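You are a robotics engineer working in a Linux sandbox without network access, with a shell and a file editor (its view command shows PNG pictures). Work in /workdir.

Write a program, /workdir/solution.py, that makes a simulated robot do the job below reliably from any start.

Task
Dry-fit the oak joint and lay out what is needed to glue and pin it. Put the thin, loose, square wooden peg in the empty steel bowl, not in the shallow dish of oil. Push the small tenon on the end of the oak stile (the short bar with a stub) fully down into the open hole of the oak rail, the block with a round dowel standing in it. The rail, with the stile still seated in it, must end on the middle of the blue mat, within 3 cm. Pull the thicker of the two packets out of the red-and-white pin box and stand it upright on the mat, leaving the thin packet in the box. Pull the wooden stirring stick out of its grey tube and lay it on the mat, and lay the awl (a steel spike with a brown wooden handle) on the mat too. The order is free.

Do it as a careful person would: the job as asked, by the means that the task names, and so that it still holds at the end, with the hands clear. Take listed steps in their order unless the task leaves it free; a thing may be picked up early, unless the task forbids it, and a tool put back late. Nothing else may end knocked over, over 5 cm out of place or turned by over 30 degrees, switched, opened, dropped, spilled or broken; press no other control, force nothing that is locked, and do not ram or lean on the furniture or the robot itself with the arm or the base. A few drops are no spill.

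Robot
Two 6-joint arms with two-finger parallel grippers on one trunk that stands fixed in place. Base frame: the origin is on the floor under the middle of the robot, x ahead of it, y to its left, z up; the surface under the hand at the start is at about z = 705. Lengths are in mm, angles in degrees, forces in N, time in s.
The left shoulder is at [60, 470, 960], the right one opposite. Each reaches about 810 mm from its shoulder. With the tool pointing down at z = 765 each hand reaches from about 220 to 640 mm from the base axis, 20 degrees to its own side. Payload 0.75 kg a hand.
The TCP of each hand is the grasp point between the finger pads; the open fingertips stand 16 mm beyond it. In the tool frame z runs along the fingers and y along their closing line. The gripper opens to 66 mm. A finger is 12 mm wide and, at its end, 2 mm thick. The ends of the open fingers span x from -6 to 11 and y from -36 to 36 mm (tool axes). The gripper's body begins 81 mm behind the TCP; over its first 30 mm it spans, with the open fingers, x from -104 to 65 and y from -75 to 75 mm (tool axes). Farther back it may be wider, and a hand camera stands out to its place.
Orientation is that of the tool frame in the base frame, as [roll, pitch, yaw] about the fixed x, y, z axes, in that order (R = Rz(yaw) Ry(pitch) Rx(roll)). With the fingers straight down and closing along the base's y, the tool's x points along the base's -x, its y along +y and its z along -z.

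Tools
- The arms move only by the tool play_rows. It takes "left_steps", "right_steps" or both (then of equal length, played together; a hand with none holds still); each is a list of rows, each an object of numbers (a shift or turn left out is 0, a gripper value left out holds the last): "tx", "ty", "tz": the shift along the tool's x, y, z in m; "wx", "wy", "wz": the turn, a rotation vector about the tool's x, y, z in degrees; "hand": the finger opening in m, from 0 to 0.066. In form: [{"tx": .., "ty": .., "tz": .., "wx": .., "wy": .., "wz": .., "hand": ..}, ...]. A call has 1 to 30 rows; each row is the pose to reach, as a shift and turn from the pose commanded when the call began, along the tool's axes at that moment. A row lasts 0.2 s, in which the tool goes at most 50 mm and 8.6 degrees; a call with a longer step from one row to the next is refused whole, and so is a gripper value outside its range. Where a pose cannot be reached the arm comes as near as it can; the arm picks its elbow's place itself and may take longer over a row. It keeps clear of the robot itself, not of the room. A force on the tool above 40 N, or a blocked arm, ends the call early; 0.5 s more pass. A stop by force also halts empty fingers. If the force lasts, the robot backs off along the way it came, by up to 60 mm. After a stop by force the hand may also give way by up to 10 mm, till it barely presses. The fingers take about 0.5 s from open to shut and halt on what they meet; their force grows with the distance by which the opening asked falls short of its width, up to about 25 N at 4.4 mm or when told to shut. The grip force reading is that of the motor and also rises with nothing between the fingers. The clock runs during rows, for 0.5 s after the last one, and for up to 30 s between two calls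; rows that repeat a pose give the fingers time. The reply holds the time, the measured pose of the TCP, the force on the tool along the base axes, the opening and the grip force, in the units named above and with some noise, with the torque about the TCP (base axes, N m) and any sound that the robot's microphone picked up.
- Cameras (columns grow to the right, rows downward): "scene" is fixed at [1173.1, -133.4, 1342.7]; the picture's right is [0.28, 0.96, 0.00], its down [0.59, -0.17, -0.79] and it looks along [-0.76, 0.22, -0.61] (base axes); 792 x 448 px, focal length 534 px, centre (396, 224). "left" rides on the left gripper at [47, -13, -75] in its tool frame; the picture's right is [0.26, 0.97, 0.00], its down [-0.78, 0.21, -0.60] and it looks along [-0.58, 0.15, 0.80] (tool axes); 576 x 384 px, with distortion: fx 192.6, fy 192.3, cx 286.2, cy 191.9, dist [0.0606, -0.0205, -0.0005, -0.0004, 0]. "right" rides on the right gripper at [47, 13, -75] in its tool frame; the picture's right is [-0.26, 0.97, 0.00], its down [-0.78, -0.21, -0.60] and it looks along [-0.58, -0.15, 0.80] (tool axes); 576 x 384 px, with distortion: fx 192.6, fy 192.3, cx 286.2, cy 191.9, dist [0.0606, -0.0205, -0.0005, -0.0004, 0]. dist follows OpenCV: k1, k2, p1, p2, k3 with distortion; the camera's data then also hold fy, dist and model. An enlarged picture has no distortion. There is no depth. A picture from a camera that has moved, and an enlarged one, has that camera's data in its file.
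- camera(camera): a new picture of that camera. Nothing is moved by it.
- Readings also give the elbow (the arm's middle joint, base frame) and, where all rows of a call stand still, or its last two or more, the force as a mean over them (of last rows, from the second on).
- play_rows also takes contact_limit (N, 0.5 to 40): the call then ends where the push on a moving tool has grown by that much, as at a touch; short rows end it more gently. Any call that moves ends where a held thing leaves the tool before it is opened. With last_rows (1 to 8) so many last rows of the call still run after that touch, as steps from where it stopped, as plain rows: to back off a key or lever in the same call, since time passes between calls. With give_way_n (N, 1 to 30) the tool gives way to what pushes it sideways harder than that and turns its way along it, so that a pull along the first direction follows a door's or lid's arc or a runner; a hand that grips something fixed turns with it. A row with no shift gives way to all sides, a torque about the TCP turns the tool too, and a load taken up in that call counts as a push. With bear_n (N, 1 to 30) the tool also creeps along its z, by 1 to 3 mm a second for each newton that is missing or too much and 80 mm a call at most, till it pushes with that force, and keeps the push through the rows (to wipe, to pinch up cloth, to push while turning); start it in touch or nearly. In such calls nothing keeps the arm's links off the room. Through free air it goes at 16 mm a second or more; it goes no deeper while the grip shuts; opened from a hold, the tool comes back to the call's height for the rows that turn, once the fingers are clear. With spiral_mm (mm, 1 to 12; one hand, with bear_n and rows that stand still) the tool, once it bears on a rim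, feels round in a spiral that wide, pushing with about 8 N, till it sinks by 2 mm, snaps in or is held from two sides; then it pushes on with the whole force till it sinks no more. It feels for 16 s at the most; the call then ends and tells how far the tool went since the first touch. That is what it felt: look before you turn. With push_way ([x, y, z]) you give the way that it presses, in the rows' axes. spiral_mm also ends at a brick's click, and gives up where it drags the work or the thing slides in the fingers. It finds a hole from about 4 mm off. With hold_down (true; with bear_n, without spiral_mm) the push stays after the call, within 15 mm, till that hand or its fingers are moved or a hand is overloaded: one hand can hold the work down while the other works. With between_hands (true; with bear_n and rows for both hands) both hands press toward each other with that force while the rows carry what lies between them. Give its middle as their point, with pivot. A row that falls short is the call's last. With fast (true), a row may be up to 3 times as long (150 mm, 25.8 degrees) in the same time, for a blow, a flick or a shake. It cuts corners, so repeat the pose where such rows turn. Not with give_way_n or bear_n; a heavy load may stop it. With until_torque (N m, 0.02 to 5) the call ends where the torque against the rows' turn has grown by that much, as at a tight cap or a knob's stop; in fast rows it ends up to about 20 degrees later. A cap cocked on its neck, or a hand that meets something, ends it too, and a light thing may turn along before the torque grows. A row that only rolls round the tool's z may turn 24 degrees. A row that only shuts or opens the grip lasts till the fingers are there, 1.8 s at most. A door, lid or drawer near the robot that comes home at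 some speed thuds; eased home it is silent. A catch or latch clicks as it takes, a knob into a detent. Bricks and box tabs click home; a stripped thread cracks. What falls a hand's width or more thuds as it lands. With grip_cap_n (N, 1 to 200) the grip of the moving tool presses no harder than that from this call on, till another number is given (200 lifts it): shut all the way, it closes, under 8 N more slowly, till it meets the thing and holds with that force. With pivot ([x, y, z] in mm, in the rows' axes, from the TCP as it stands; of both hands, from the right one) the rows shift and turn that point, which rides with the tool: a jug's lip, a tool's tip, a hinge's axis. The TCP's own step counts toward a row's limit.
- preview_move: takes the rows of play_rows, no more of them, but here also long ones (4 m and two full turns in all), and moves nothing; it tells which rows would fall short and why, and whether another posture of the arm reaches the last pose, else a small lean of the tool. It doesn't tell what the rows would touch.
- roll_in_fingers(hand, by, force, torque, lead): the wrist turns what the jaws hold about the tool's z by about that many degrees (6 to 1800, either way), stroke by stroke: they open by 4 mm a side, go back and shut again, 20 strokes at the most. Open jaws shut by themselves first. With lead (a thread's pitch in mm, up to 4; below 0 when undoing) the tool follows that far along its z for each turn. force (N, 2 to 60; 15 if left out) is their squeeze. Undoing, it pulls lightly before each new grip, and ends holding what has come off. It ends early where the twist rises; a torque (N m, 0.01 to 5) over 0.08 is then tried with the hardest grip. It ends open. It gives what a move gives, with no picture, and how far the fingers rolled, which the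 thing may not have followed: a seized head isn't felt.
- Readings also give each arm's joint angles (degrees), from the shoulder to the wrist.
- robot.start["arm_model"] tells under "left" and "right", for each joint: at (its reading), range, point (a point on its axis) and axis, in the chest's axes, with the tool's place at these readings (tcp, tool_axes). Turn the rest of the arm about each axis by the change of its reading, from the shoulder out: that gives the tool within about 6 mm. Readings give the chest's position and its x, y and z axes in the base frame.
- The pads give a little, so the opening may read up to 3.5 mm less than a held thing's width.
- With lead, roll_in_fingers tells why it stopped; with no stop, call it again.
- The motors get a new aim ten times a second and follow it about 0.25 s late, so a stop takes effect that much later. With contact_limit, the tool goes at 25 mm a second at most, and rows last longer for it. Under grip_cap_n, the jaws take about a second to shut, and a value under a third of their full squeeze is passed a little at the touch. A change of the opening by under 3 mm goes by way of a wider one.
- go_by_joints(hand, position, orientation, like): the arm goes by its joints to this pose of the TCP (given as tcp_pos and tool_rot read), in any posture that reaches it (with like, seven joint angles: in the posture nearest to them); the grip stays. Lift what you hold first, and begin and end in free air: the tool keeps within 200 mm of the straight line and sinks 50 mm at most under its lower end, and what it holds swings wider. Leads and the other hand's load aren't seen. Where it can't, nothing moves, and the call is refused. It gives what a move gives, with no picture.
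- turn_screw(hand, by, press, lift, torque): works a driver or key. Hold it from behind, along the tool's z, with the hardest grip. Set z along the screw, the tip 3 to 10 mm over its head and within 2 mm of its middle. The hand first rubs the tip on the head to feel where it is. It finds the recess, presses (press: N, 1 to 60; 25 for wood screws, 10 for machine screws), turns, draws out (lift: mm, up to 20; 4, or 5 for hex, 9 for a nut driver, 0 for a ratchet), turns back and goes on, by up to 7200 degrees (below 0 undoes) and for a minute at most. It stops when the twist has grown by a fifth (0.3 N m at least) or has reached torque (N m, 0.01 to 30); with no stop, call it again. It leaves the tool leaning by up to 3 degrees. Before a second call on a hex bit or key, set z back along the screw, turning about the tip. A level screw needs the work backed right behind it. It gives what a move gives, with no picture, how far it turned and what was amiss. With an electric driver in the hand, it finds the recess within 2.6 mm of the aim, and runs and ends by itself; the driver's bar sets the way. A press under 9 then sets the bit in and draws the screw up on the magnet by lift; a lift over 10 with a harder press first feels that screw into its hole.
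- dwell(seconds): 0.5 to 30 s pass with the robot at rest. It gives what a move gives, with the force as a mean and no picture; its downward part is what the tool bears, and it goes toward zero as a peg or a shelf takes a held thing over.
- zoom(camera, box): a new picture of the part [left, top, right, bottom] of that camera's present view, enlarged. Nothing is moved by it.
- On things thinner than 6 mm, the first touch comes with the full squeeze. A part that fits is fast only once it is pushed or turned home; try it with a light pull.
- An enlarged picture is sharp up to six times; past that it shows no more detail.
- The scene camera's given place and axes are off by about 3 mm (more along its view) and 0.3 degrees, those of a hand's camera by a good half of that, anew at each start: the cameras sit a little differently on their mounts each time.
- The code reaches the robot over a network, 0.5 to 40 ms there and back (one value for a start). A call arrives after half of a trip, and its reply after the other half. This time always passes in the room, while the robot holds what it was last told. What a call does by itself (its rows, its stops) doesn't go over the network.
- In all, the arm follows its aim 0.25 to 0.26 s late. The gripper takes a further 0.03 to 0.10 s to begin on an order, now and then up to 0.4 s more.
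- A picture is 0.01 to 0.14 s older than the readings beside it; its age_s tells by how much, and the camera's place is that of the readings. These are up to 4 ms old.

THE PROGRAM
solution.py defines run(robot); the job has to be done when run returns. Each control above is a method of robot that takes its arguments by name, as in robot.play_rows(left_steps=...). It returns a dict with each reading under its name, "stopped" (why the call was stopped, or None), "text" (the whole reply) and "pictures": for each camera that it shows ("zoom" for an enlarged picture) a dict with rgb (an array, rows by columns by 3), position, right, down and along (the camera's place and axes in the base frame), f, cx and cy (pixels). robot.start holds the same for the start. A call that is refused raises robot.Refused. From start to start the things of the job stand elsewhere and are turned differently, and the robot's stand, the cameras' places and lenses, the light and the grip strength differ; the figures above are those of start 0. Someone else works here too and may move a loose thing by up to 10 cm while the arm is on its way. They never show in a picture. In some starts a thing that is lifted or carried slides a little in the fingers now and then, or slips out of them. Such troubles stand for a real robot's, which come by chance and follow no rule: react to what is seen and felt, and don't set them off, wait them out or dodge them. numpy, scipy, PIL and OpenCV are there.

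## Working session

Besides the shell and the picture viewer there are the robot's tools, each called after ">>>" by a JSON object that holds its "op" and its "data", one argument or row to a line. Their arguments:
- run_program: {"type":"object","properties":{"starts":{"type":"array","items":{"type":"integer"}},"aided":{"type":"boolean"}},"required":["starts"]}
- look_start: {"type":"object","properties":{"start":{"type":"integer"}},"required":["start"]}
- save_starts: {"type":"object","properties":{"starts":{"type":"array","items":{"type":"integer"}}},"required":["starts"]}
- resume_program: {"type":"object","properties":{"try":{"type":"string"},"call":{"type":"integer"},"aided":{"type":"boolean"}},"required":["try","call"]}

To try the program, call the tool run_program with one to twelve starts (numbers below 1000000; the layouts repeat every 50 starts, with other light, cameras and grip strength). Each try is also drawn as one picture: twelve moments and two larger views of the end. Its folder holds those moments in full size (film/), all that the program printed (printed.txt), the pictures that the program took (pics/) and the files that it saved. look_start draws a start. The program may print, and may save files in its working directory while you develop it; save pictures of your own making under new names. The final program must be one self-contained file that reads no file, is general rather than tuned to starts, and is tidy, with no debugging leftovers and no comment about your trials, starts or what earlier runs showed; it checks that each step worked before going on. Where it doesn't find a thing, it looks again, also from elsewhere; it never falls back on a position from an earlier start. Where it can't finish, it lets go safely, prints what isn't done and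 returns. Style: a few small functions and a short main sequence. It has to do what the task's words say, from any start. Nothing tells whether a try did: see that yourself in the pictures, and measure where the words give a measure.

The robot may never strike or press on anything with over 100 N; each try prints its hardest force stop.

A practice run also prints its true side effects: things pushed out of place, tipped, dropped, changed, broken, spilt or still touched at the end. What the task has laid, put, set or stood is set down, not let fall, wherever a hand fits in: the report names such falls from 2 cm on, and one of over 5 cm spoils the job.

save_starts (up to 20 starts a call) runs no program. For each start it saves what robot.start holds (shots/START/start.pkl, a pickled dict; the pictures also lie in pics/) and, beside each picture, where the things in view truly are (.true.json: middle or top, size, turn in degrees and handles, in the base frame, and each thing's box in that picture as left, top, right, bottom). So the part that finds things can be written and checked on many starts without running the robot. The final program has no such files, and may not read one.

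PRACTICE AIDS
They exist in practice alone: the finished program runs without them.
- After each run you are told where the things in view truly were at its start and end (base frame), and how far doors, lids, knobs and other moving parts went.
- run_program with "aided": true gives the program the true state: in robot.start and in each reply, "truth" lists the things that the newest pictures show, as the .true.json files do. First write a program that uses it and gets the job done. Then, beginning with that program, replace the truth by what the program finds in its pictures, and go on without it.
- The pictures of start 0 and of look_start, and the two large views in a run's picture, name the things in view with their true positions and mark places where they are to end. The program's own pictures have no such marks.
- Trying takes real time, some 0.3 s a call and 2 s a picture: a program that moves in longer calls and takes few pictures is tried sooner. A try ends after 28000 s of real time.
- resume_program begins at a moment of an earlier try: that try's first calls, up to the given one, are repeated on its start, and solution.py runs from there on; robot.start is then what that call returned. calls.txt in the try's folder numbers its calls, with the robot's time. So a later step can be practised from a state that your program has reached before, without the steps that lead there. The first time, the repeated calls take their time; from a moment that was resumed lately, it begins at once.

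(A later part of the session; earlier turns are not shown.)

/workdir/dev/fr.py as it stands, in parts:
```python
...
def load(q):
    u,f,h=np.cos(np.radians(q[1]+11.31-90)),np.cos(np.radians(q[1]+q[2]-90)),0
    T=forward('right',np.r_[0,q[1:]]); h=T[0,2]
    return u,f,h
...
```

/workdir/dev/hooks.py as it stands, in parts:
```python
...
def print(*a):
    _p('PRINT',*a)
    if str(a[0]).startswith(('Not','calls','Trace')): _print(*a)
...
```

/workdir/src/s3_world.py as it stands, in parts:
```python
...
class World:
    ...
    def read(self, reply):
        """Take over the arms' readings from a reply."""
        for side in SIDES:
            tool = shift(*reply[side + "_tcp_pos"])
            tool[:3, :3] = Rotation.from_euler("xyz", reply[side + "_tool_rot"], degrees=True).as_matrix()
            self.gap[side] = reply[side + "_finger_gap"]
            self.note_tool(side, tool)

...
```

View /workdir/runs/021_start73/film.png

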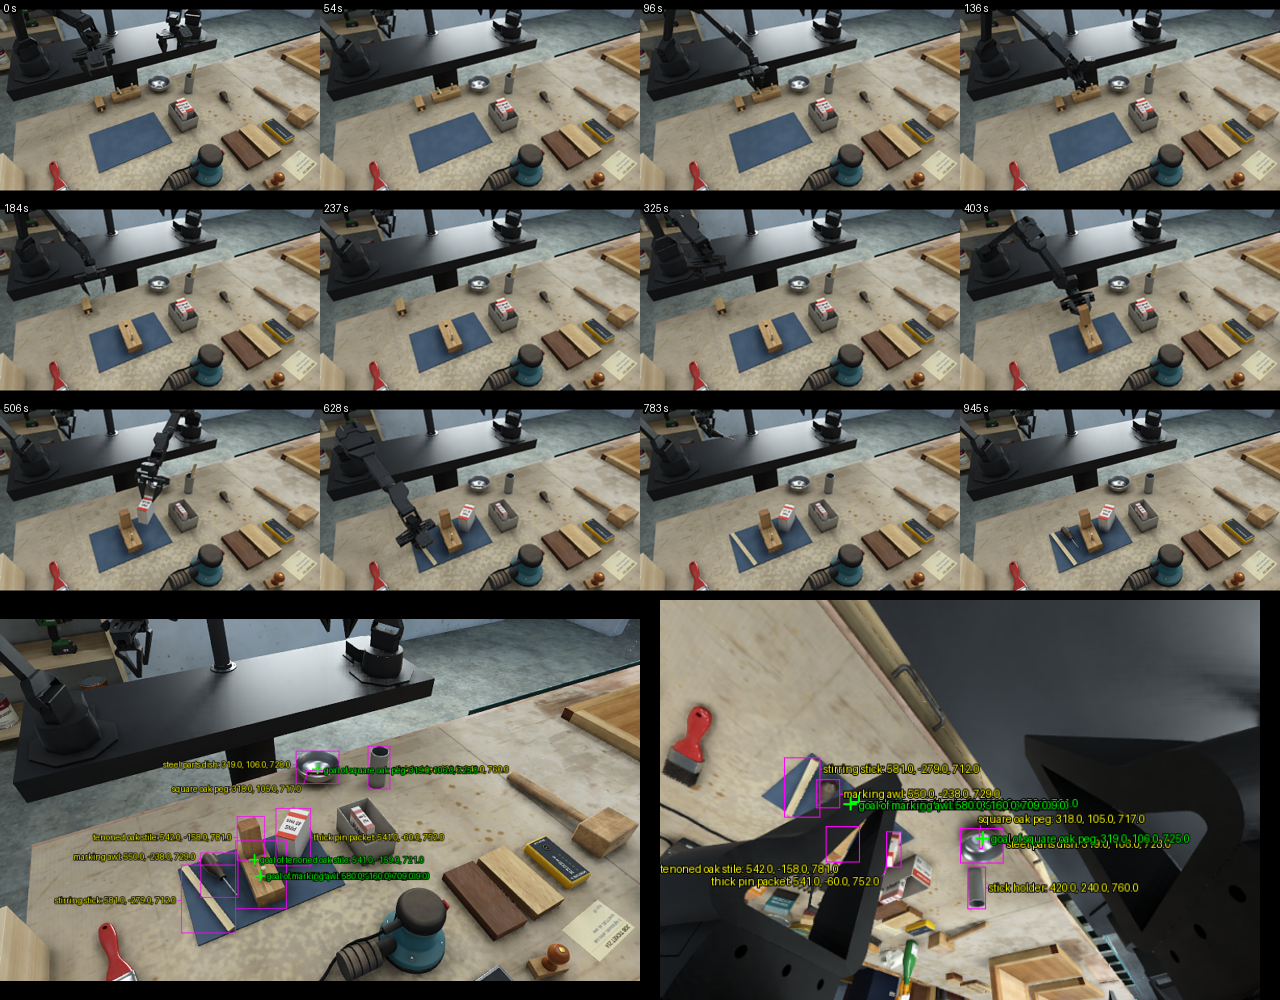

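```bash
cd /workdir/dev; cat lgx.sh; grep -E "GRIP|PLACE|PRINT|PECK" ../runs/021_start73/dbg.txt | cut -c1-190 | tail -32; echo; grep -E "GRIP|PLACE|PRINT|PECK" ../runs/021_start80/dbg.txt | cut -c1-190
```

```text
#!/bin/bash
# run from to [filter]
awk -F'[][ ]' -v a=$2 -v b=$3 '$2>=a && $2<=b' /workdir/runs/$1/dbg.txt | grep -v "${4:-ZZZ}" | sed 's/\[ */[/g; s/  */ /g' | cut -c1-${5:-190}
[18 58s] GRIP peg right w 10 grace 0 [ 291.  -115.3  767.4] lean 15 toward 4 x -176 q [ 64.7  30.2 110.3 -27.   33.   76.6] site [10.5 -0.  17.3] 0.2s
[40 100s] PLACE peg True 1 [322.1 107.6 719. ] -120 hand [317.2  99.1 740. ] lean 14 toward 59 x -121 0.0s
[55 128s] GRIP rail right w 60 grace 0 [313.  -82.6 734.5] lean 15 toward 90 x -90 q [ 54.9  38.1 103.5  15.2  26.9 -53.9] site [3.3 0.  9.3] 0.6s
[67 150s] PLACE rail True 1 [ 581.7 -160.7  729. ] -1 hand [ 586.5 -160.5  737.8] lean 15 toward -1 x 180 0.1s
[83 176s] GRIP stile right w 40 grace 0 [ 311.2 -229.2  728.8] lean 23 toward -0 x 179 q [ 56.2  28.5 132.1 -76.2  18.1 122.8] site [-11.4   0.    8.9] 0.1s
[87 184s] PRINT the stile isn't to be seen
[94 199s] GRIP stile right w 40 grace 0 [ 290.5 -321.   726. ] lean 0 toward -85 x 0 q [  34.9   24.4  137.3   -4.4   17.4 -147.9] site [-16.   0.   6.] 0.0s
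[108 228s] PRINT it found no way there; nothing moved
[124 266s] GRIP stile right w 40 grace 0 [ 278.3 -320.9  727.2] lean 7 toward -179 x 0 q [  33.4   25.4  134.8    4.3   25.5 -157.2] site [-28.1   0.    7.3] 0.0s
[143 302s] PRINT the right arm was stopped: stopped in row 5 (right hand): the held thing left the tool; the commanded pose is now the measured one
[151 310s] GRIP stile right w 40 grace 0 [ 274.3 -322.   728.2] lean 15 toward -178 x 1 q [  31.2   27.7  130.6    7.8   34.6 -163.4] site [-26.9   0.    8.3] 0.0s
[172 345s] PLACE stile True 1 [ 541.8 -159.1  781.9] 140 hand [ 535.2 -158.9  810.4] lean 105 toward -1 x -1 0.0s
[219 404s] PECK False
[246 430s] PECK False
[266 451s] PECK True
[274 460s] GRIP packet left w 44 grace 0 [553.6 114.  802.9] lean 45 toward -0 x 179 q [ 44.8  47.7  78.9 -62.   38.1  88.7] site [27.1 -0.  50.8] 1.0s
[292 498s] PLACE packet True 1 [541.9 -60.7 752. ] 135 hand [523.  -42.  802.9] lean 45 toward -45 x 135 0.1s
[307 522s] GRIP stick left w 16 grace 0 [425.6 241.5 845.2] lean 51 toward -5 x -4 q [  44.7   19.3  129.4 -111.9   36.8  -38.8] site [-35.9  -0.  -18.2] 0.9s
[320 550s] PLACE stick False 1 [350. -90. 708.] -60 hand [331.7 -58.6 725.7] lean 29 toward -59 x 120 0.3s
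[336 577s] GRIP stick right w 16 grace 0 [351.8 -90.6 724.2] lean 7 toward 120 x -59 q [ 51.3  45.   89.7   6.1  42.4 -79.4] site [-1.9  0.  16.3] 0.2s
[353 605s] PLACE stick True 1 [ 580.7 -280.8  712. ] -165 hand [ 581.6 -280.6  728.4] lean 7 toward 17 x -166 0.1s
[369 632s] GRIP awl left w 37 grace 0 [547.3 382.2 729.2] lean 13 toward 16 x 161 q [ 12.6  44.3  90.7 -12.6  38.3   2.5] site [-42.5  -0.8   6.2] 2.6s
[389 666s] PLACE awl False 1 [350.  -30.  720.1] 0 hand [309.7 -29.5 728.9] lean 13 toward -33 x -177 0.9s
[405 695s] GRIP awl right w 37 grace 0 [309.  -35.3 729.2] lean 13 toward 34 x 178 q [ 64.6  43.6  92.3 -15.8  32.1  71.6] site [-42.5  -0.8   6.2] 1.3s
[426 730s] PLACE awl True 1 [ 560.8 -231.1  724.1] 14 hand [ 519.3 -242.2  731.7] lean 13 toward 47 x -168 0.4s
[433 740s] PRINT the hand no longer fits at the awl
[434 749s] PRINT there is no place to set down the awl
[446 784s] PRINT there is no place to set down the awl
[446 784s] PRINT there is no place to set down the awl
[474 862s] GRIP awl right w 37 grace 0 [ 334.9 -152.4  733.9] lean 8 toward 178 x -120 q [ 47.9  39.7  98.5   4.4  46.8 -21.1] site [-41.   -1.4  10.9] 1.3s
[495 907s] PLACE awl True 1 [ 551.  -241.   724.1] 15 hand [ 512.4 -252.2  735.7] lean 9 toward 134 x -166 0.4s
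[517 944s] PRINT calls 517 sim 944.5 cpu 446

[18 55s] GRIP peg right w 10 grace 0 [ 264.3 -171.8  765.3] lean 15 toward -176 x -176 q [ 48.6  29.9 110.8  17.4  50.4  36.7] site [-8.2  0.  15.2] 0.2s
[37 94s] PLACE peg True 1 [299.8  51.9 719. ] 120 hand [303.8  44.9 734.2] lean 16 toward 119 x 120 0.0s
[52 122s] GRIP rail right w 60 grace 0 [ 267.3 -140.   732.2] lean 0 toward -132 x -90 q [ 56.7  33.3 112.1   3.6  34.3 -31.5] site [4. 0. 7.] 0.7s
[68 151s] PLACE rail True 1 [ 532.1 -211.   729. ] 45 hand [ 534.5 -208.6  734.2] lean 0 toward -74 x -135 0.1s
[83 176s] GRIP stile right w 40 grace 0 [ 267.  -280.3  726. ] lean 15 toward -180 x 180 q [ 34.9  28.6 127.9  18.2  36.1  24.1] site [-6.2  0.   6.2] 0.2s
[98 199s] PLACE stile False 1 [ 350. -180.  720.] -30 hand [ 343.1 -176.   724.8] lean 15 toward 151 x 150 0.1s
[113 224s] GRIP stile right w 40 grace 0 [ 339.2 -170.7  729.2] lean 37 toward -30 x 150 q [ 63.2  41.3 108.3 -50.5  47.8 138.1] site [-14.    0.    9.2] 0.1s
[130 249s] PLACE stile True 1 [ 504.8 -240.   781.7] 159 hand [ 499.  -234.5  795.9] lean 52 toward -45 x -45 0.0s
[158 291s] PECK False
[180 314s] PECK False
[197 334s] PECK True
[205 343s] GRIP packet left w 44 grace 0 [502.8  63.6 802.9] lean 45 toward -0 x 180 q [ 53.   47.5  78.8 -59.4  42.1  96.1] site [27.1 -0.  50.8] 0.9s
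[224 378s] PLACE packet True 1 [ 492.5 -110.4  752. ] 135 hand [472.9 -91.  802.6] lean 45 toward -45 x 134 0.2s
[239 404s] GRIP stick left w 16 grace 0 [373.7 192.5 845.2] lean 51 toward -15 x -10 q [  54.6   16.5  134.4 -111.4   34.7  -32.6] site [-35.9  -0.  -18.2] 0.8s
[256 438s] PLACE stick False 1 [ 320. -150.  708.] -60 hand [ 303.6 -121.6  727.2] lean 30 toward -60 x 120 0.4s
[272 468s] GRIP stick right w 16 grace 0 [ 357.  -212.5  722.9] lean 0 toward -3 x -60 q [ 39.6  35.1 111.    3.7  33.5 -79. ] site [71.  0. 15.] 0.4s
[288 497s] PLACE stick True 1 [ 531.8 -300.2  716. ] -150 hand [ 468.6 -337.7  731.3] lean 8 toward 65 x -151 0.1s
[304 524s] GRIP awl left w 37 grace 0 [608.6 297.8 730.7] lean 16 toward 14 x 119 q [ 19.8  54.9  68.1 -11.3  46.8 -32. ] site [-39.    2.1   7.7] 2.4s
[325 562s] PLACE awl False 1 [380.    0.  720.1] -150 hand [414.3  19.7 729.9] lean 4 toward 30 x -150 0.8s
[341 593s] GRIP awl right w 37 grace 0 [423.6  20.7 729.6] lean 20 toward 51 x -153 q [52.6 56.4 65.7  2.2 37.1 26.6] site [-47.5   0.8   6.2] 1.6s
[360 629s] PLACE awl True 1 [ 550.8 -340.6  724.1] -165 hand [ 597.2 -329.3  733.2] lean 22 toward 34 x -168 0.3s
[383 671s] PRINT calls 383 sim 671.0 cpu 323
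```

```bash
cd /workdir/runs; for d in 01[3-9]_* 02*; do if [ -f $d/dbg.txt ]; then n=$(grep -nE "left the tool|slipped out" $d/dbg.txt | cut -d: -f1); for k in $n; do echo "== $d"; head -$k $d/dbg.txt | grep -E "GRIP|PLACE|fingers|slide|travel|PRINT" | tail -3 | sed 's/  */ /g' | cut -c1-150; tail -n +$k $d/dbg.txt | grep -m1 -E "GRIP|Not done" | sed 's/  */ /g'| cut -c1-110; done; fi; done; ls | wc -l
```

```text
== 014_start13
[71 183s] slide right miss [ 0.4 -0.5 1.1] [-0.1 0.2 0.3] at [ 370.4 -110.3 735.6] lead [ 0.3 0.1 -1.1 -0.2 -0.2 0.5] F [-9.2, -10.8, 6.7] 
[72 184s] fingers 0 -> 59.8
[74 187s] PRINT the right arm was stopped: stopped in row 6 (right hand): the held thing left the tool; the commanded pose is now the measured one
[81 194s] GRIP rail right w 60 grace 0 [ 369.9 -109.9 740.3] lean 15 toward 90 x -91 q [ 46.1 39.5 98.6 17.2 3
== 014_start13
[131 286s] fingers 0 -> 39.2
[132 288s] slide right miss [-0.7 0.2 1.9] [ 0.1 -0.4 -0.2] at [ 306.5 -229.4 781.8] lead [ 0. -1.8 0.4 -1.7 0.1 1.6] F [7.8, 10.3, -10.3] 
[132 288s] PRINT the stile has slipped out of the fingers
[140 294s] GRIP stile right w 40 grace 0 [ 308.9 -234.6 728.9] lean 23 toward 1 x -179 q [ 54.7 28.5 132.8 -77
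== 014_start18
[163 306s] slide left miss [ 0.3 -0.7 1.2] [-0. 0.5 0.4] at [605.8 158.5 804.1] lead [-0.3 -0.3 -1.1 0.9 -0.1 -1.2] F [-15.9, 11.4, 5.4] 
[165 308s] fingers 0 -> 43.7
[167 311s] PRINT the left arm was stopped: stopped in row 9 (left hand): the held thing left the tool; the commanded pose is now the measured one
[174 318s] GRIP packet left w 44 grace 0 [601.7 161.6 803.1] lean 38 toward -1 x 178 q [ 36.7 48. 73.6 -42.7 3
== 014_start18
[364 693s] slide right miss [1.1 0.4 0.3] [0.1 0. 0.1] at [377.4 -63. 795.3] lead [ 0.3 -0.3 -0.6 0.4 -0.6 -0.2] F [-6.8, -8.5, 5.8] 
[365 695s] fingers 0 -> 43.6
[367 698s] PRINT the right arm was stopped: stopped in row 9 (right hand): the held thing left the tool; the commanded pose is now the measured one
[374 704s] GRIP packet right w 44 grace 0 [376.7 -82.5 794.3] lean 37 toward 92 x 92 q [ 40.9 34.1 103.9 60.4 
== 019_start57
[158 291s] slide left miss [ 0.6 -0.3 -0.6] [-0. 0.3 -0.3] at [553.6 115.8 802.2] lead [-0.2 -0.4 -0.8 0.6 -0.3 -0.8] F [-12.7, 12.3, 5.9] 
[159 292s] fingers 0 -> 43.7
[161 295s] PRINT the left arm was stopped: stopped in row 9 (left hand): the held thing left the tool; the commanded pose is now the measured one
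[168 303s] GRIP packet left w 44 grace 0 [549.5 114.8 802.9] lean 45 toward 0 x 180 q [ 46.5 45.9 81.8 -62.8 3
== 019_start57
[179 328s] slide left miss [-0.1 -0.3 1.3] [-0.3 0.4 -0.2] at [549.4 114.6 804.1] lead [-0.2 -0.1 -1.2 0.4 -0.1 -0.8] F [-12.2, 11.4, 6.5] 
[180 330s] fingers 0 -> 43.4
[182 334s] PRINT the left arm was stopped: stopped in row 11 (left hand): the held thing left the tool; the commanded pose is now the measured one
[189 341s] GRIP packet left w 44 grace 0 [538.9 108.4 803.2] lean 38 toward 1 x -180 q [ 46.3 45.7 78.1 -46. 3
== 019_start72
[247 425s] slide left miss [-2.1 -0.1 -0. ] [ 0.1 0.1 -0.1] at [596.3 165.3 802.8] lead [-0.4 -0.1 -1.4 0.8 -0.3 -0.9] F [-16.5, 10.8, 5.3] 
[251 428s] fingers 0 -> 43.9
[253 432s] PRINT the left arm was stopped: stopped in row 11 (left hand): the held thing left the tool; the commanded pose is now the measured one
[260 439s] GRIP packet left w 44 grace 0 [588.8 169.2 803.2] lean 38 toward 0 x 179 q [ 36.9 45. 79.3 -43.5 29
== 020_start61
[245 469s] slide left miss [-0.1 0. 1. ] [ 0.1 0. -0.3] at [547.6 214.3 778.9] lead [ 0.1 -3.1 0. -0. -0. 0.3] F [7.9, -3.4, -8.3] 
[247 469s] PLACE awl False 1 [ 350. -120. 720.1] -60 hand [328.8 -88.9 742.5] lean 33 toward -49 x 114 0.9s
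[249 475s] PRINT the left arm was stopped: stopped in row 1 (left hand): the held thing left the tool; the commanded pose is now the measured one
[257 483s] GRIP awl left w 37 grace 0 [543.7 211.5 727.5] lean 8 toward -64 x -178 q [26.7 53.8 69.7 4.7 52.1 
== 021_start73
[139 296s] slide right miss [-1. 0.2 -1.8] [ 0.2 0.2 -0.1] at [ 277.3 -320.8 725.3] lead [-0. -0.2 -0.3 0.3 -0.2 -0.4] F [-4.9, -4.2, 7.1] 
[141 298s] fingers 0 -> 39.1
[143 302s] PRINT the right arm was stopped: stopped in row 5 (right hand): the held thing left the tool; the commanded pose is now the measured one
[151 310s] GRIP stile right w 40 grace 0 [ 274.3 -322. 728.2] lean 15 toward -178 x 1 q [ 31.2 27.7 130.6 7.8 
== 021_start78
[244 469s] slide left miss [-0.7 -0.5 -0.8] [ 0. -0.2 0.2] at [606.5 263. 780. ] lead [ 0. -3.2 -0.1 -0. 0.4 -0.1] F [21.9, -8.4, -8.9] 
[246 469s] PLACE awl False 1 [350. -60. 720.1] 0 hand [319.1 -57.8 730.2] lean 15 toward -76 x -179 0.9s
[248 478s] PRINT the left arm was stopped: stopped in row 14 (left hand): the held thing left the tool; the commanded pose is now the measured one
[677 1932s] PRINT Not done: awl
70
```

```bash
cd /workdir/dev; export OMP_NUM_THREADS=1 OPENBLAS_NUM_THREADS=1; cat > d30.py <<'E'
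import pickle,glob,re,sys
for d in sorted(glob.glob('/workdir/runs/01[4-9]_*')+glob.glob('/workdir/runs/02*')):
    try: L=pickle.load(open(d+'/log.pkl','rb'))
    except Exception: continue
    R={n:r for n,k,kw,r in L if 'left_finger_gap' in r}
    lines=open(d+'/dbg.txt').read().split('\n')
    for i,l in enumerate(lines):
        m=re.match(r'\[(\d+) .*GRIP awl (\w+) w (\d+).*site \[(.*)\]',l)
        if not m: continue
        side=m[2]
        for l2 in lines[i+1:]:
            if 'GRIP' in l2: break
            m2=re.match(r'\[(\d+) .*fingers 0 ->',l2)
            if m2:
                n=int(m2[1]); g=[]
                for k in range(n,n+40):
                    if k in R:
                        x=R[k][side+'_finger_gap']
                        if x>45: break
                        g.append(x)
                print(d[-11:],side[0],m[3],' '.join(m[4].split()),'|',*g[:8]); break
E
python3 d30.py
```

```text
/014_start0 l 37 -46.4 -5.3 12.9 | 36.2 36.2 36.2 36.2 36.2 36.2 36.2 36.2
/014_start0 r 37 -41.7 -0.7 5.2 | 35.1 35.1 35.1 35.1 35.1 35.1 35.1 35.1
014_start10 l 37 -34.6 0.9 7.2 | 33.4 33.4 33.4 33.4 33.4 33.4
014_start10 r 37 -35.4 0. 7.2 | 35.2 35.2 35.2 35.2 35.2 35.2 35.2 35.2
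014_start13 l 37 -37.4 -4.7 11.4 | 35.0 35.0 35.0 35.0 35.0 35.0
014_start13 r 37 -37.5 0. 6.3 | 34.7 34.7 34.8 34.7 34.7 34.7 34.7 34.7
014_start15 l 37 -43.5 -0.9 6.9 | 35.1 35.0 35.0 35.0 35.0 35.0 35.0 35.0
014_start15 r 37 -38.3 0. 5.3 | 33.5 33.4 33.4 33.4 33.4 33.4 33.4 33.4
014_start18 l 15 1.2 -9.8 8.9 | 15.7 15.7 14.9 15.0 15.0 15.0 15.0 15.0
014_start18 r 37 -34.4 5.1 12.3 | 34.6 34.6 34.6 34.6 34.6 34.6 34.6 34.6
/014_start2 l 37 -33.1 1.5 11.1 | 34.7 34.7 34.7 34.7 34.6 34.6 34.6
/014_start2 r 37 -29.1 0. 3.9 | 34.5 34.5 34.5 34.5 33.9 33.9 33.9 33.9
015_start18 l 15 1.2 -9.8 8.9 | 15.0 14.9 14.9 14.9 14.9 14.9 31.0 31.0
015_start18 r 37 -35.4 0. 7.2 | 35.0 35.0 34.3 33.6 33.6 33.6
015_start21 l 37 -36.5 0.9 6.9 | 34.6 34.6 34.6 34.6 34.6 34.6
015_start21 r 37 -36.5 0. 6.9 | 34.9 34.9 34.9 34.9 34.9 34.9
015_start30 l 37 -48.3 0.7 5.2 | 34.4 34.4 34.4 34.4 34.3 34.3
015_start30 r 37 -38.3 0. 5.3 | 33.9 33.9 33.9 33.9 33.9 33.9
015_start39 l 37 -48.3 -0.7 5.2 | 35.4 35.4 35.4 35.4 35.4 35.7
015_start39 r 37 -41.7 -0.7 5.2 | 35.0 35.0 35.0 35.0 35.0 35.0
/015_start5 l 37 -37.8 -2.4 9. | 34.8 34.8 34.8 34.8 34.8 34.8
/015_start5 r 37 -32.5 0. 6.3 | 33.5 33.5 33.5 33.5 33.5 33.5
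/015_start8 l 37 -32.5 -0.8 6.2 | 32.8 32.8 32.8 32.8 32.8 32.8
/015_start8 r 37 -42.5 0.8 6.2 | 34.9 34.9 34.9 34.9 34.9 35.1
016_start51 l 37 -44.6 -0.9 7.2 | 34.8 34.8 34.8 34.8 34.8 34.8
016_start51 r 37 -31.7 -0.7 5.2 | 33.3 33.3 33.3 33.3 33.3 33.3
016_start54 l 37 -41. -0.5 4. | 34.8 34.5 34.5 34.5 34.5 34.6
016_start54 r 37 -35.4 0. 7.2 | 35.2 35.2 35.2 35.2 35.2 35.2
016_start56 l 37 -32.5 0.8 6.2 | 33.0 33.0 33.0 33.0 33.0 33.0
016_start56 r 37 -38.3 0. 5.3 | 34.0 34.0 34.0 34.0 34.0 34.0
016_start59 l 37 -32.5 -0.8 6.2 | 33.1 33.1 33.1 33.1 33.1 33.1
016_start59 r 37 -32.5 -0.8 6.2 | 34.0 34.0 34.0 34.0 34.0 34.0
016_start67 l 15 4.2 2.6 8.9 | 14.8 14.8 14.8 14.8 14.7 14.7 30.6 30.6
016_start82 l 37 -31.7 -0.7 5.2 | 33.1 33.2 33.2 33.2 33.2 33.2
016_start82 r 37 -32.5 -0.8 6.2 | 33.6 33.6 33.6 33.6 33.6 33.6
016_start85 l 37 -34.8 2.8 10.5 | 34.8 34.8 34.8 34.8 34.8 34.8
016_start85 r 37 -43.5 0. 6.9 | 35.5 35.5 35.5 35.5 35.5 35.5
18_start106 l 37 -42.5 0.8 6.2 | 34.2 34.2 33.4 33.4 33.4 33.4
18_start106 r 37 -38.3 0. 5.3 | 34.2 34.2 34.2 34.2 34.2 34.2
18_start109 l 37 -32.5 -0.8 6.2 | 33.4 33.4 33.1 33.1 33.1 33.1
18_start109 r 37 -31.7 -0.7 5.2 | 33.0 33.0 33.0 32.1 32.0 32.0
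018_start66 l 37 -37.8 2.4 9. | 34.9 34.9 34.9 34.9 34.9 34.9
018_start66 r 37 -33.1 1.5 11.1 | 35.2 35.2 35.2 35.2 34.9 34.9
018_start67 l 15 9.3 4.4 15.3 | 0.0 31.0 31.0 31.0
018_start67 l 15 17.5 4.2 9.3 | 15.0 14.9 15.1 15.1 15.1 15.1 15.1 15.1
019_start53 l 37 -32.2 -2.4 9. | 34.5 34.5 34.5 34.5 34.5 34.5
019_start53 r 37 -42.5 -0.8 6.2 | 34.9 34.9 34.9 34.9 34.9 34.9
019_start57 l 37 -48.3 0.7 5.2 | 35.5 35.5 35.5 35.5 35.5 35.5
019_start57 r 37 -37.5 0. 6.3 | 34.9 34.9 34.9 34.9 34.9 34.9
019_start61 l 37 -31.7 0.7 5.2 | 33.8 33.8 33.8 33.8 33.7
019_start61 r 37 -31.7 -0.7 5.2 | 33.3 33.3 33.3 33.3 33.3 33.3
019_start62 l 37 -31.7 0.7 5.2 | 33.9 33.9 33.9 33.9 33.9 33.9
019_start62 r 37 -37.5 0. 6.3 | 35.0 35.0 35.0 35.0 35.0 35.0
019_start64 l 37 -32.5 0.8 6.2 | 33.3 33.3 33.3 33.3 33.3
019_start64 r 37 -39.6 -0.6 4.2 | 33.8 33.8 33.8 33.8 33.8 33.8 33.8
019_start69 l 37 -34.8 -1.4 10.8 | 34.9 34.9 34.9 34.9 34.9 34.9
019_start69 r 37 -42.5 -0.8 6.2 | 34.5 34.5 34.5 34.5 34.5 34.5
019_start70 l 37 -39. -2.1 7.7 | 35.0 35.0 35.0 34.7 34.7 34.7
019_start70 r 37 -31.7 0.7 5.2 | 33.3 33.3 32.3 32.3 32.3
019_start72 l 37 -33.5 -0.9 6.9 | 33.2 34.8 34.8 34.8 34.9 34.9
019_start72 r 37 -43.5 -0.9 6.9 | 35.7 35.7 35.7 35.7 35.7
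020_start61 l 37 -31.7 0.7 5.2 | 33.8 35.8 0.0 0.0 0.0 0.0 0.0 0.0
020_start61 l 37 -41.7 0. 5.3 | 34.2 34.2 34.2 34.4 34.4
020_start61 r 37 -32.5 -0.8 6.2 | 33.8 33.8 32.6 32.6 32.6 32.6
020_start62 l 37 -39.6 0.6 4.2 | 34.3 34.3 34.2 34.2 34.2 34.2
020_start62 r 37 -32.5 0.8 6.2 | 33.8 33.8 33.8 33.8 33.8 33.8
020_start72 l 37 -43.5 -0.9 6.9 | 35.1 35.1 35.1 35.1 35.1 35.1
020_start72 r 37 -47.4 -1.6 12.2 | 35.8 35.8 35.8 35.8 35.8
021_start73 l 37 -42.5 -0.8 6.2 | 35.0 35.0 35.0 35.0 35.0 35.0
021_start73 r 37 -42.5 -0.8 6.2 | 34.4 34.4 32.8 32.8 32.8 32.8 32.8 32.8
021_start73 r 37 -41. -1.4 10.9 | 35.8 35.8 35.9 35.9 35.9
021_start74 l 37 -32.5 0.8 6.2 | 33.4 33.4 33.4 33.4 33.4 33.4
021_start74 r 37 -35.4 0. 7.2 | 34.9 34.9 34.9 34.9 34.9 34.9
021_start75 l 37 -36.5 0. 6.9 | 34.9 34.9 34.9 34.9 34.9 34.9
021_start75 r 37 -31.7 0.7 5.2 | 33.7 33.7 33.7 33.7 33.7 33.7
021_start76 l 37 -31.7 0. 5.3 | 33.2 33.2 33.2 33.2 32.9 32.9
021_start76 r 37 -37.5 0. 6.3 | 34.8 34.8 34.8 34.8 34.8 34.8
021_start77 l 37 -37.5 0. 6.3 | 33.6 35.2 35.2 35.2 35.1 35.1
021_start77 r 37 -31.7 0.7 5.2 | 34.0 34.0 34.0 34.0 34.0
021_start78 l 37 -32.2 2.4 9. | 34.5 34.5 0.0 0.0 0.0 0.0 0.0 0.0
021_start79 l 37 -40.5 4.3 10.4 | 34.7 34.7 34.7 34.7 34.7 34.7
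021_start79 r 37 -31.7 -0.7 5.2 | 34.0 34.0 32.9 32.9 32.9 32.7
021_start80 l 37 -39. 2.1 7.7 | 34.7 34.7 34.7 34.7 34.7 34.7
021_start80 r 37 -47.5 0.8 6.2 | 35.8 35.3 35.1 35.2 35.1 35.1
```

```bash
cd /workdir/dev; export OMP_NUM_THREADS=1 OPENBLAS_NUM_THREADS=1; cat sh.py; python3 sh.py 021_start78 3 254 262 263 278 279 270; python3 - <<'E'
import pickle
L=pickle.load(open('/workdir/runs/021_start78/log.pkl','rb'))
for n,k,kw,r in L:
    if n==279:
        for t in r['truth']:
            if 'awl' in t['name'] or 'box' in t['name'] or 'thin' in t['name']: print(t)
E
```

```text
import sys,glob
from tools import *
run=sys.argv[1]; ims=[]
for n in sys.argv[3:]:
    f=glob.glob(f'/workdir/runs/{run}/o{int(n):03d}_*.jpg')[0]; im=cv2.imread(f)[...,::-1]; im=cv2.resize(im,(int(im.shape[1]*384/im.shape[0]),384),interpolation=cv2.INTER_AREA)[:,:680].copy(); cv2.putText(im,n,(5,18),0,.6,(255,0,0),2); ims.append(im)
sheet(ims,int(sys.argv[2]))
{'name': 'marking awl', 'centre': [581.0, 122.0, 757.0], 'size': [38.0, 130.0, 38.0], 'yaw': 129.0, 'tilt': 136, 'foot_top_z': [697.0, 818.0]}
{'name': 'thin pin packet', 'centre': [610.0, 75.0, 763.0], 'size': [20.0, 70.0, 108.0], 'yaw': -90.0, 'tilt': 0, 'foot_top_z': [709.0, 817.0]}
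{'name': 'panel pin box', 'centre': [590.0, 100.0, 742.0], 'size': [85.0, 130.0, 75.0], 'yaw': -90.0, 'tilt': 0, 'foot_top_z': [705.0, 780.0]}
```

View /workdir/pics/z.png

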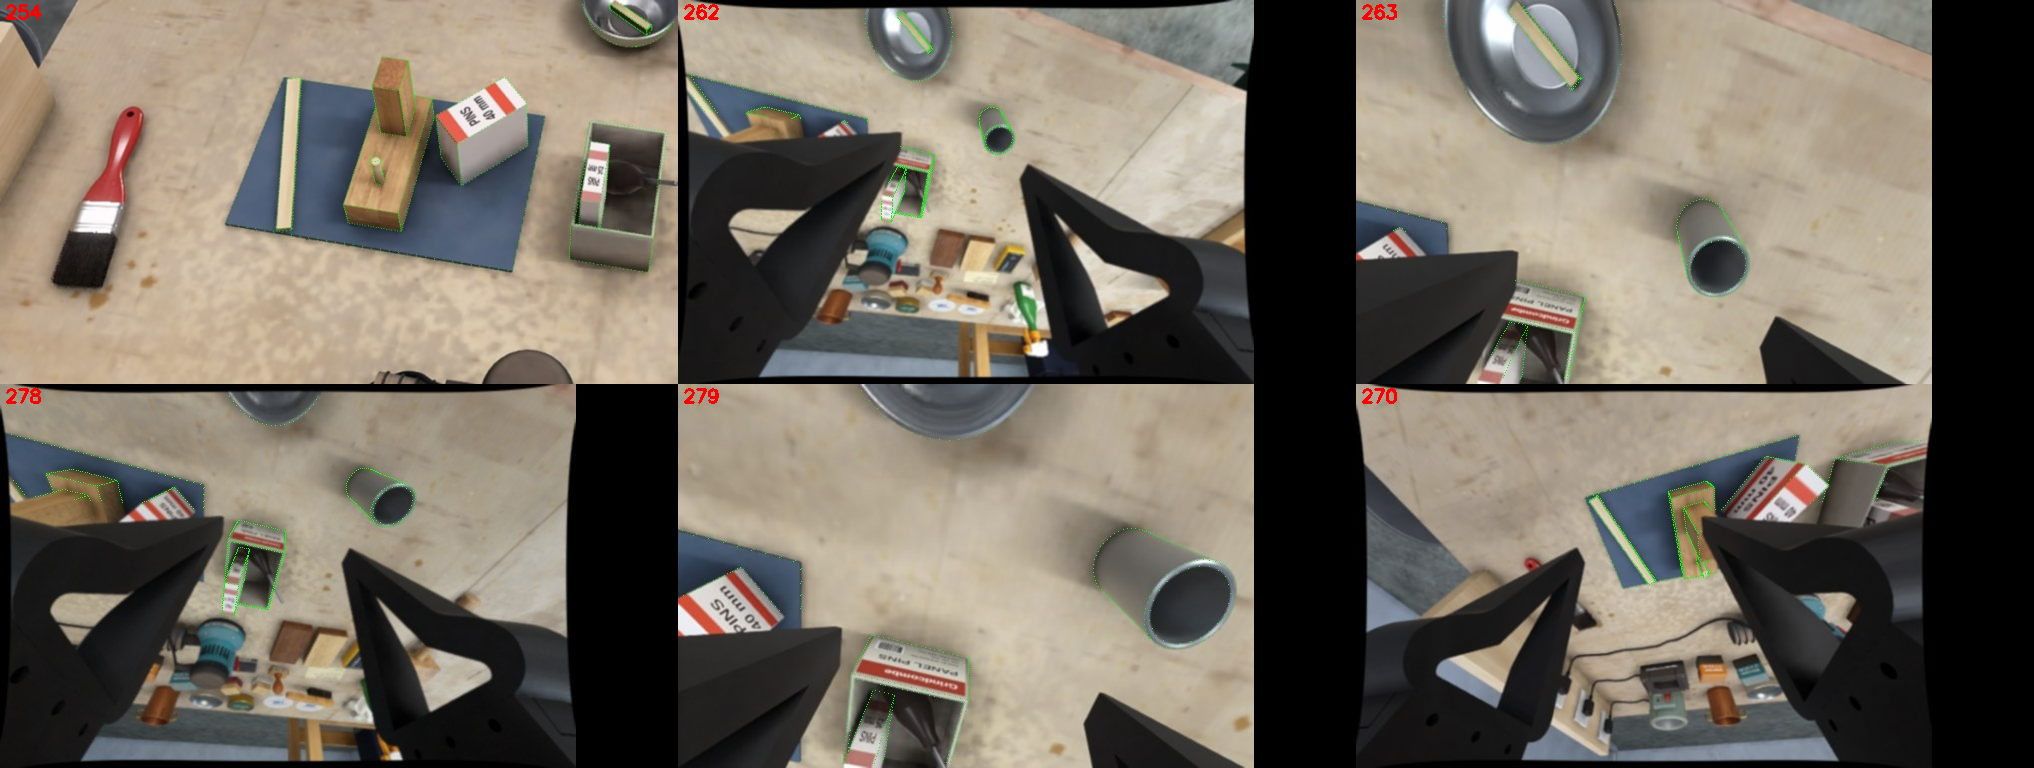

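```bash
cd /workdir/dev; ls; grep -l -i "resum" *.py; cat ed.py; cat common.py; cat t_plan.py | head -60
```

```text
S.py
a1.py
a2.py
a3.py
a4.py
a5.py
a6.py
a7.py
b1.py
b2.py
b3.py
c1.py
c2.py
c3.py
c4.py
c5.py
c6.py
c7.py
c8.py
col.py
common.py
d1.py
d10.py
d11.py
d12.py
d13.py
d14.py
d15.py
d16.py
d17.py
d18.py
d19.py
d2.py
d20.py
d21.py
d22.py
d23.py
d24.py
d25.py
d26.py
d27.py
d28.py
d29.py
d3.py
d30.py
d4.py
d5.py
d6.py
d7.py
d8.py
d9.py
e1.py
e1p.py
e1q.py
e_tmp.py
ed.py
fr.py
g1.py
health.py
hooks.py
lg.py
lgx.sh
mk.py
p1.py
p2.py
p3.py
p4.py
plib.py
sh.py
src_bak1
src_bak2
src_bak3
sumplan.py
t_plan.py
tools.py
vis0.py
def sub(p,a,b,cnt=1):
    p='/workdir/src/'+[f for f in __import__('os').listdir('/workdir/src') if f.startswith(p)][0]
    s=open(p).read(); assert a in s,(p,a); open(p,'w').write(s.replace(a,b) if cnt==0 else s.replace(a,b,cnt))
def cut(p,a,b,new):
    p='/workdir/src/'+[f for f in __import__('os').listdir('/workdir/src') if f.startswith(p)][0]
    s=open(p).read(); i=s.index(a); j=s.index(b,i) if b else len(s); open(p,'w').write(s[:i]+new+s[j:])
NAMES={'square oak peg':'peg','steel parts dish':'bowl','tenoned oak stile':'stile','dowelled oak rail':'rail','thick pin packet':'packet','thin pin packet':'thin packet','stirring stick':'stick','marking awl':'awl','stick holder':'tube','panel pin box':'box','non-slip mat':'mat'}
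def truth_poses(things):
    W={}
    for t in things:
        if t['name']=='top side of the mat': W['mat']=shift(*t['top'])@shift(0,0,-2)@turn('z',90)
        n=NAMES.get(t['name'])
        if not n: continue
        off={'rail':180,'mat':180,'awl':90}.get(n,90)
        W[n]=shift(*t['centre'])@turn('z',t['yaw']+off)
        if n=='stick': W[n]=shift(*t['centre'])@turn('y',90+t['tilt'])
        if n=='awl': W[n]=shift(z=-4)@W[n]@turn('y',4)
    return W
def draw(v,w,robot=True):
    im=(np.clip(cv2.cvtColor(v.lab/np.float32([1,1.5,1.5]),cv2.COLOR_Lab2RGB),0,1)*255).astype(np.uint8)
    B=w.bodies(); eye=v.pose[:3,3]
    for k,(sh,T) in enumerate(B+(v.bodies if robot else [])):
        keep=sh.outline(apply(inv(T),eye[None]))[0]; P=apply(T,sh.edge[keep])
        P=P[v.pixels(P)[1]&(v.first_hit(B+v.bodies,P-eye)>.995)]
        for u in v.project(P)[0]: cv2.circle(im,tuple(np.round(u).astype(int)),0 if k<len(B) else 2,(0,255,0) if k<len(B) else (255,0,255),-1)
    return im
from tools import *
import sys
def lean(T): return f'lean {np.degrees(np.arccos(-T[2,2])):.0f}>{np.degrees(np.arctan2(T[1,2],T[0,2])):.0f}'
def setup(s):
    w=World(Fake(s)); T=start_truth(s)
    if 'box' not in T: T['box']=shift(10,260,35.5)@T['mat']@turn('z',90)
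    for n in T: w.put(n,T[n])
    P=BENCH_POINTS; w.bare=(P[:,0]>T['mat'][0,3]-322)&(w.height(P)==TABLE)
    for side in SIDES: w.joints[side]=backward(side,Arm(w,side).home)
    return w
if __name__=='__main__':
  for s in map(int,sys.argv[1:]):
    w=setup(s); t=time.time(); out=f'{s}: rail x {w.pose("rail")[0,3] if "rail" in w.things else 0}'
    for n in ORDER:
        if n not in w.things or DESTINATION.get(n,'mat') not in w.things: out+=f' {n} unseen'; continue
        out+=f'\n   {n}'
        for k in range(3):
            try:
                side,hold,width,gr=choose_grip(w,n); H=w.pose(n)@hold
                w.joints[side]=w.readings_for(side,H); w.put(n,w.pose(n),IN_FINGERS,side)
                pose,final,g2=choose_place(w,side,n,width)
                out+=f' | {"GRACE " if gr or g2>1 else ""}{side[0]} {lean(H)} {hold[:3,3].round()} -> {pose[:2,3].round()} y{heading(pose):.0f} {lean(pose@hold)}'
                w.put(n,pose@(inv(turn("x",np.degrees(np.arctan2(pose[2,1],pose[2,2])))) if n=='awl' else np.eye(4))); w.joints[side]=backward(side,Arm(w,side).home)
                if final: break
            except Setback as e: out+=f' **{e}**'; break
    print(out,f'{time.time()-t:.0f}s',flush=True)
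```

```bash
cd /workdir/dev; python3 - <<'E'
import pickle,glob
L=pickle.load(open('/workdir/runs/021_start73/log.pkl','rb'))
for n,k,kw,r in L:
    if n in(107,108): print(n,k,str(kw)[:200],r['text'][:700].replace('\n',' | '),'\n')
import re
for d in sorted(glob.glob('/workdir/runs/019*')+glob.glob('/workdir/runs/02*')):
    try: L=pickle.load(open(d+'/log.pkl','rb'))
    except Exception: continue
    for n,k,kw,r in L:
        if 'out of reach' in r['text']:
            s='left' if 'left_steps' in kw else 'right'
            print(d[-11:],n,r[s+'_joint angles'] if s+'_joint angles' in r else '',[l for l in r['text'].split('\n') if 'out of reach' in l][0][:170])
E
```

```text
107 play_rows {'right_steps': {'tx': -0.0007170999225389778, 'ty': -0.003201755946687513, 'tz': 0.03718210422848438, 'wx': -0.03762474771772845, 'wy': -0.779183256767083, 'wz': -0.21718258077068836, 'hand': 0.056}} time: 227.8 | left_tcp_pos: [153.2, 261.1, 1033.3] | left_tool_rot: [178.8, -4.1, 108.4] | left_contact_force: [-0.3, 0.6, 0.8] | left_wrist_torque: [-0.01, 0.01, 0.01] | left_finger_gap: 66.3 | left_gripper_force: 0.1 | left_joint angles: [67.3, -21.8, 0.0, 117.2, -1.5, 88.7, -4.3] | left_elbow: [37.9, 521.2, 1261.6] | right_tcp_pos: [291.5, -315.2, 724.6] | right_tool_rot: [179.2, -1.5, 6.7] | right_contact_force: [-6.8, -4.7, 7.2] | right_wrist_torque: [-0.21, 0.29, -0.1] | right_finger_gap: 56.0 | right_gripper_force: 0.0 | right_joint angles: [34.8, 24.5, 0.0, 136.8, -4.7, 17.8, -147.6] | right_elbow: [205.9, -367.7, 1208.9] | right joints allow a turn about the tool's z of: [320.0, -30.0] | chest position: [0.0, -0.1, 96 

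108 play_rows {'right_steps': {'tx': -0.007523549474276536, 'ty': 0.0031535134452761893, 'tz': 0.0017182964053789646, 'wx': -0.3572477031966612, 'wy': -0.6965848147987449, 'wz': -0.07965291271437383}} time: 228.5 | left_tcp_pos: [153.2, 261.1, 1033.3] | left_tool_rot: [178.8, -4.1, 108.4] | left_contact_force: [-0.2, -0.5, 0.0] | left_wrist_torque: [0.0, 0.0, 0.03] | left_finger_gap: 66.3 | left_gripper_force: 0.2 | left_joint angles: [67.3, -21.8, 0.0, 117.2, -1.5, 88.7, -4.3] | left_elbow: [37.9, 521.2, 1261.6] | right_tcp_pos: [291.7, -315.1, 724.2] | right_tool_rot: [179.2, -1.5, 6.8] | right_contact_force: [-5.6, -4.2, 7.9] | right_wrist_torque: [-0.16, 0.3, -0.11] | right_finger_gap: 56.0 | right_gripper_force: 0.2 | right_joint angles: [34.8, 24.6, 0.0, 136.7, -4.7, 17.8, -147.6] | right_elbow: [205.9, -367.7, 1208.9] | right hand out of reach, approached as far as the arm can: row 1 (row 1: the arm would meet the  

021_start73 108 [34.8, 24.6, 0.0, 136.7, -4.7, 17.8, -147.6] right hand out of reach, approached as far as the arm can: row 1 (row 1: the arm would meet the robot's body; short by 9.0 mm and 1.0 degrees)
```

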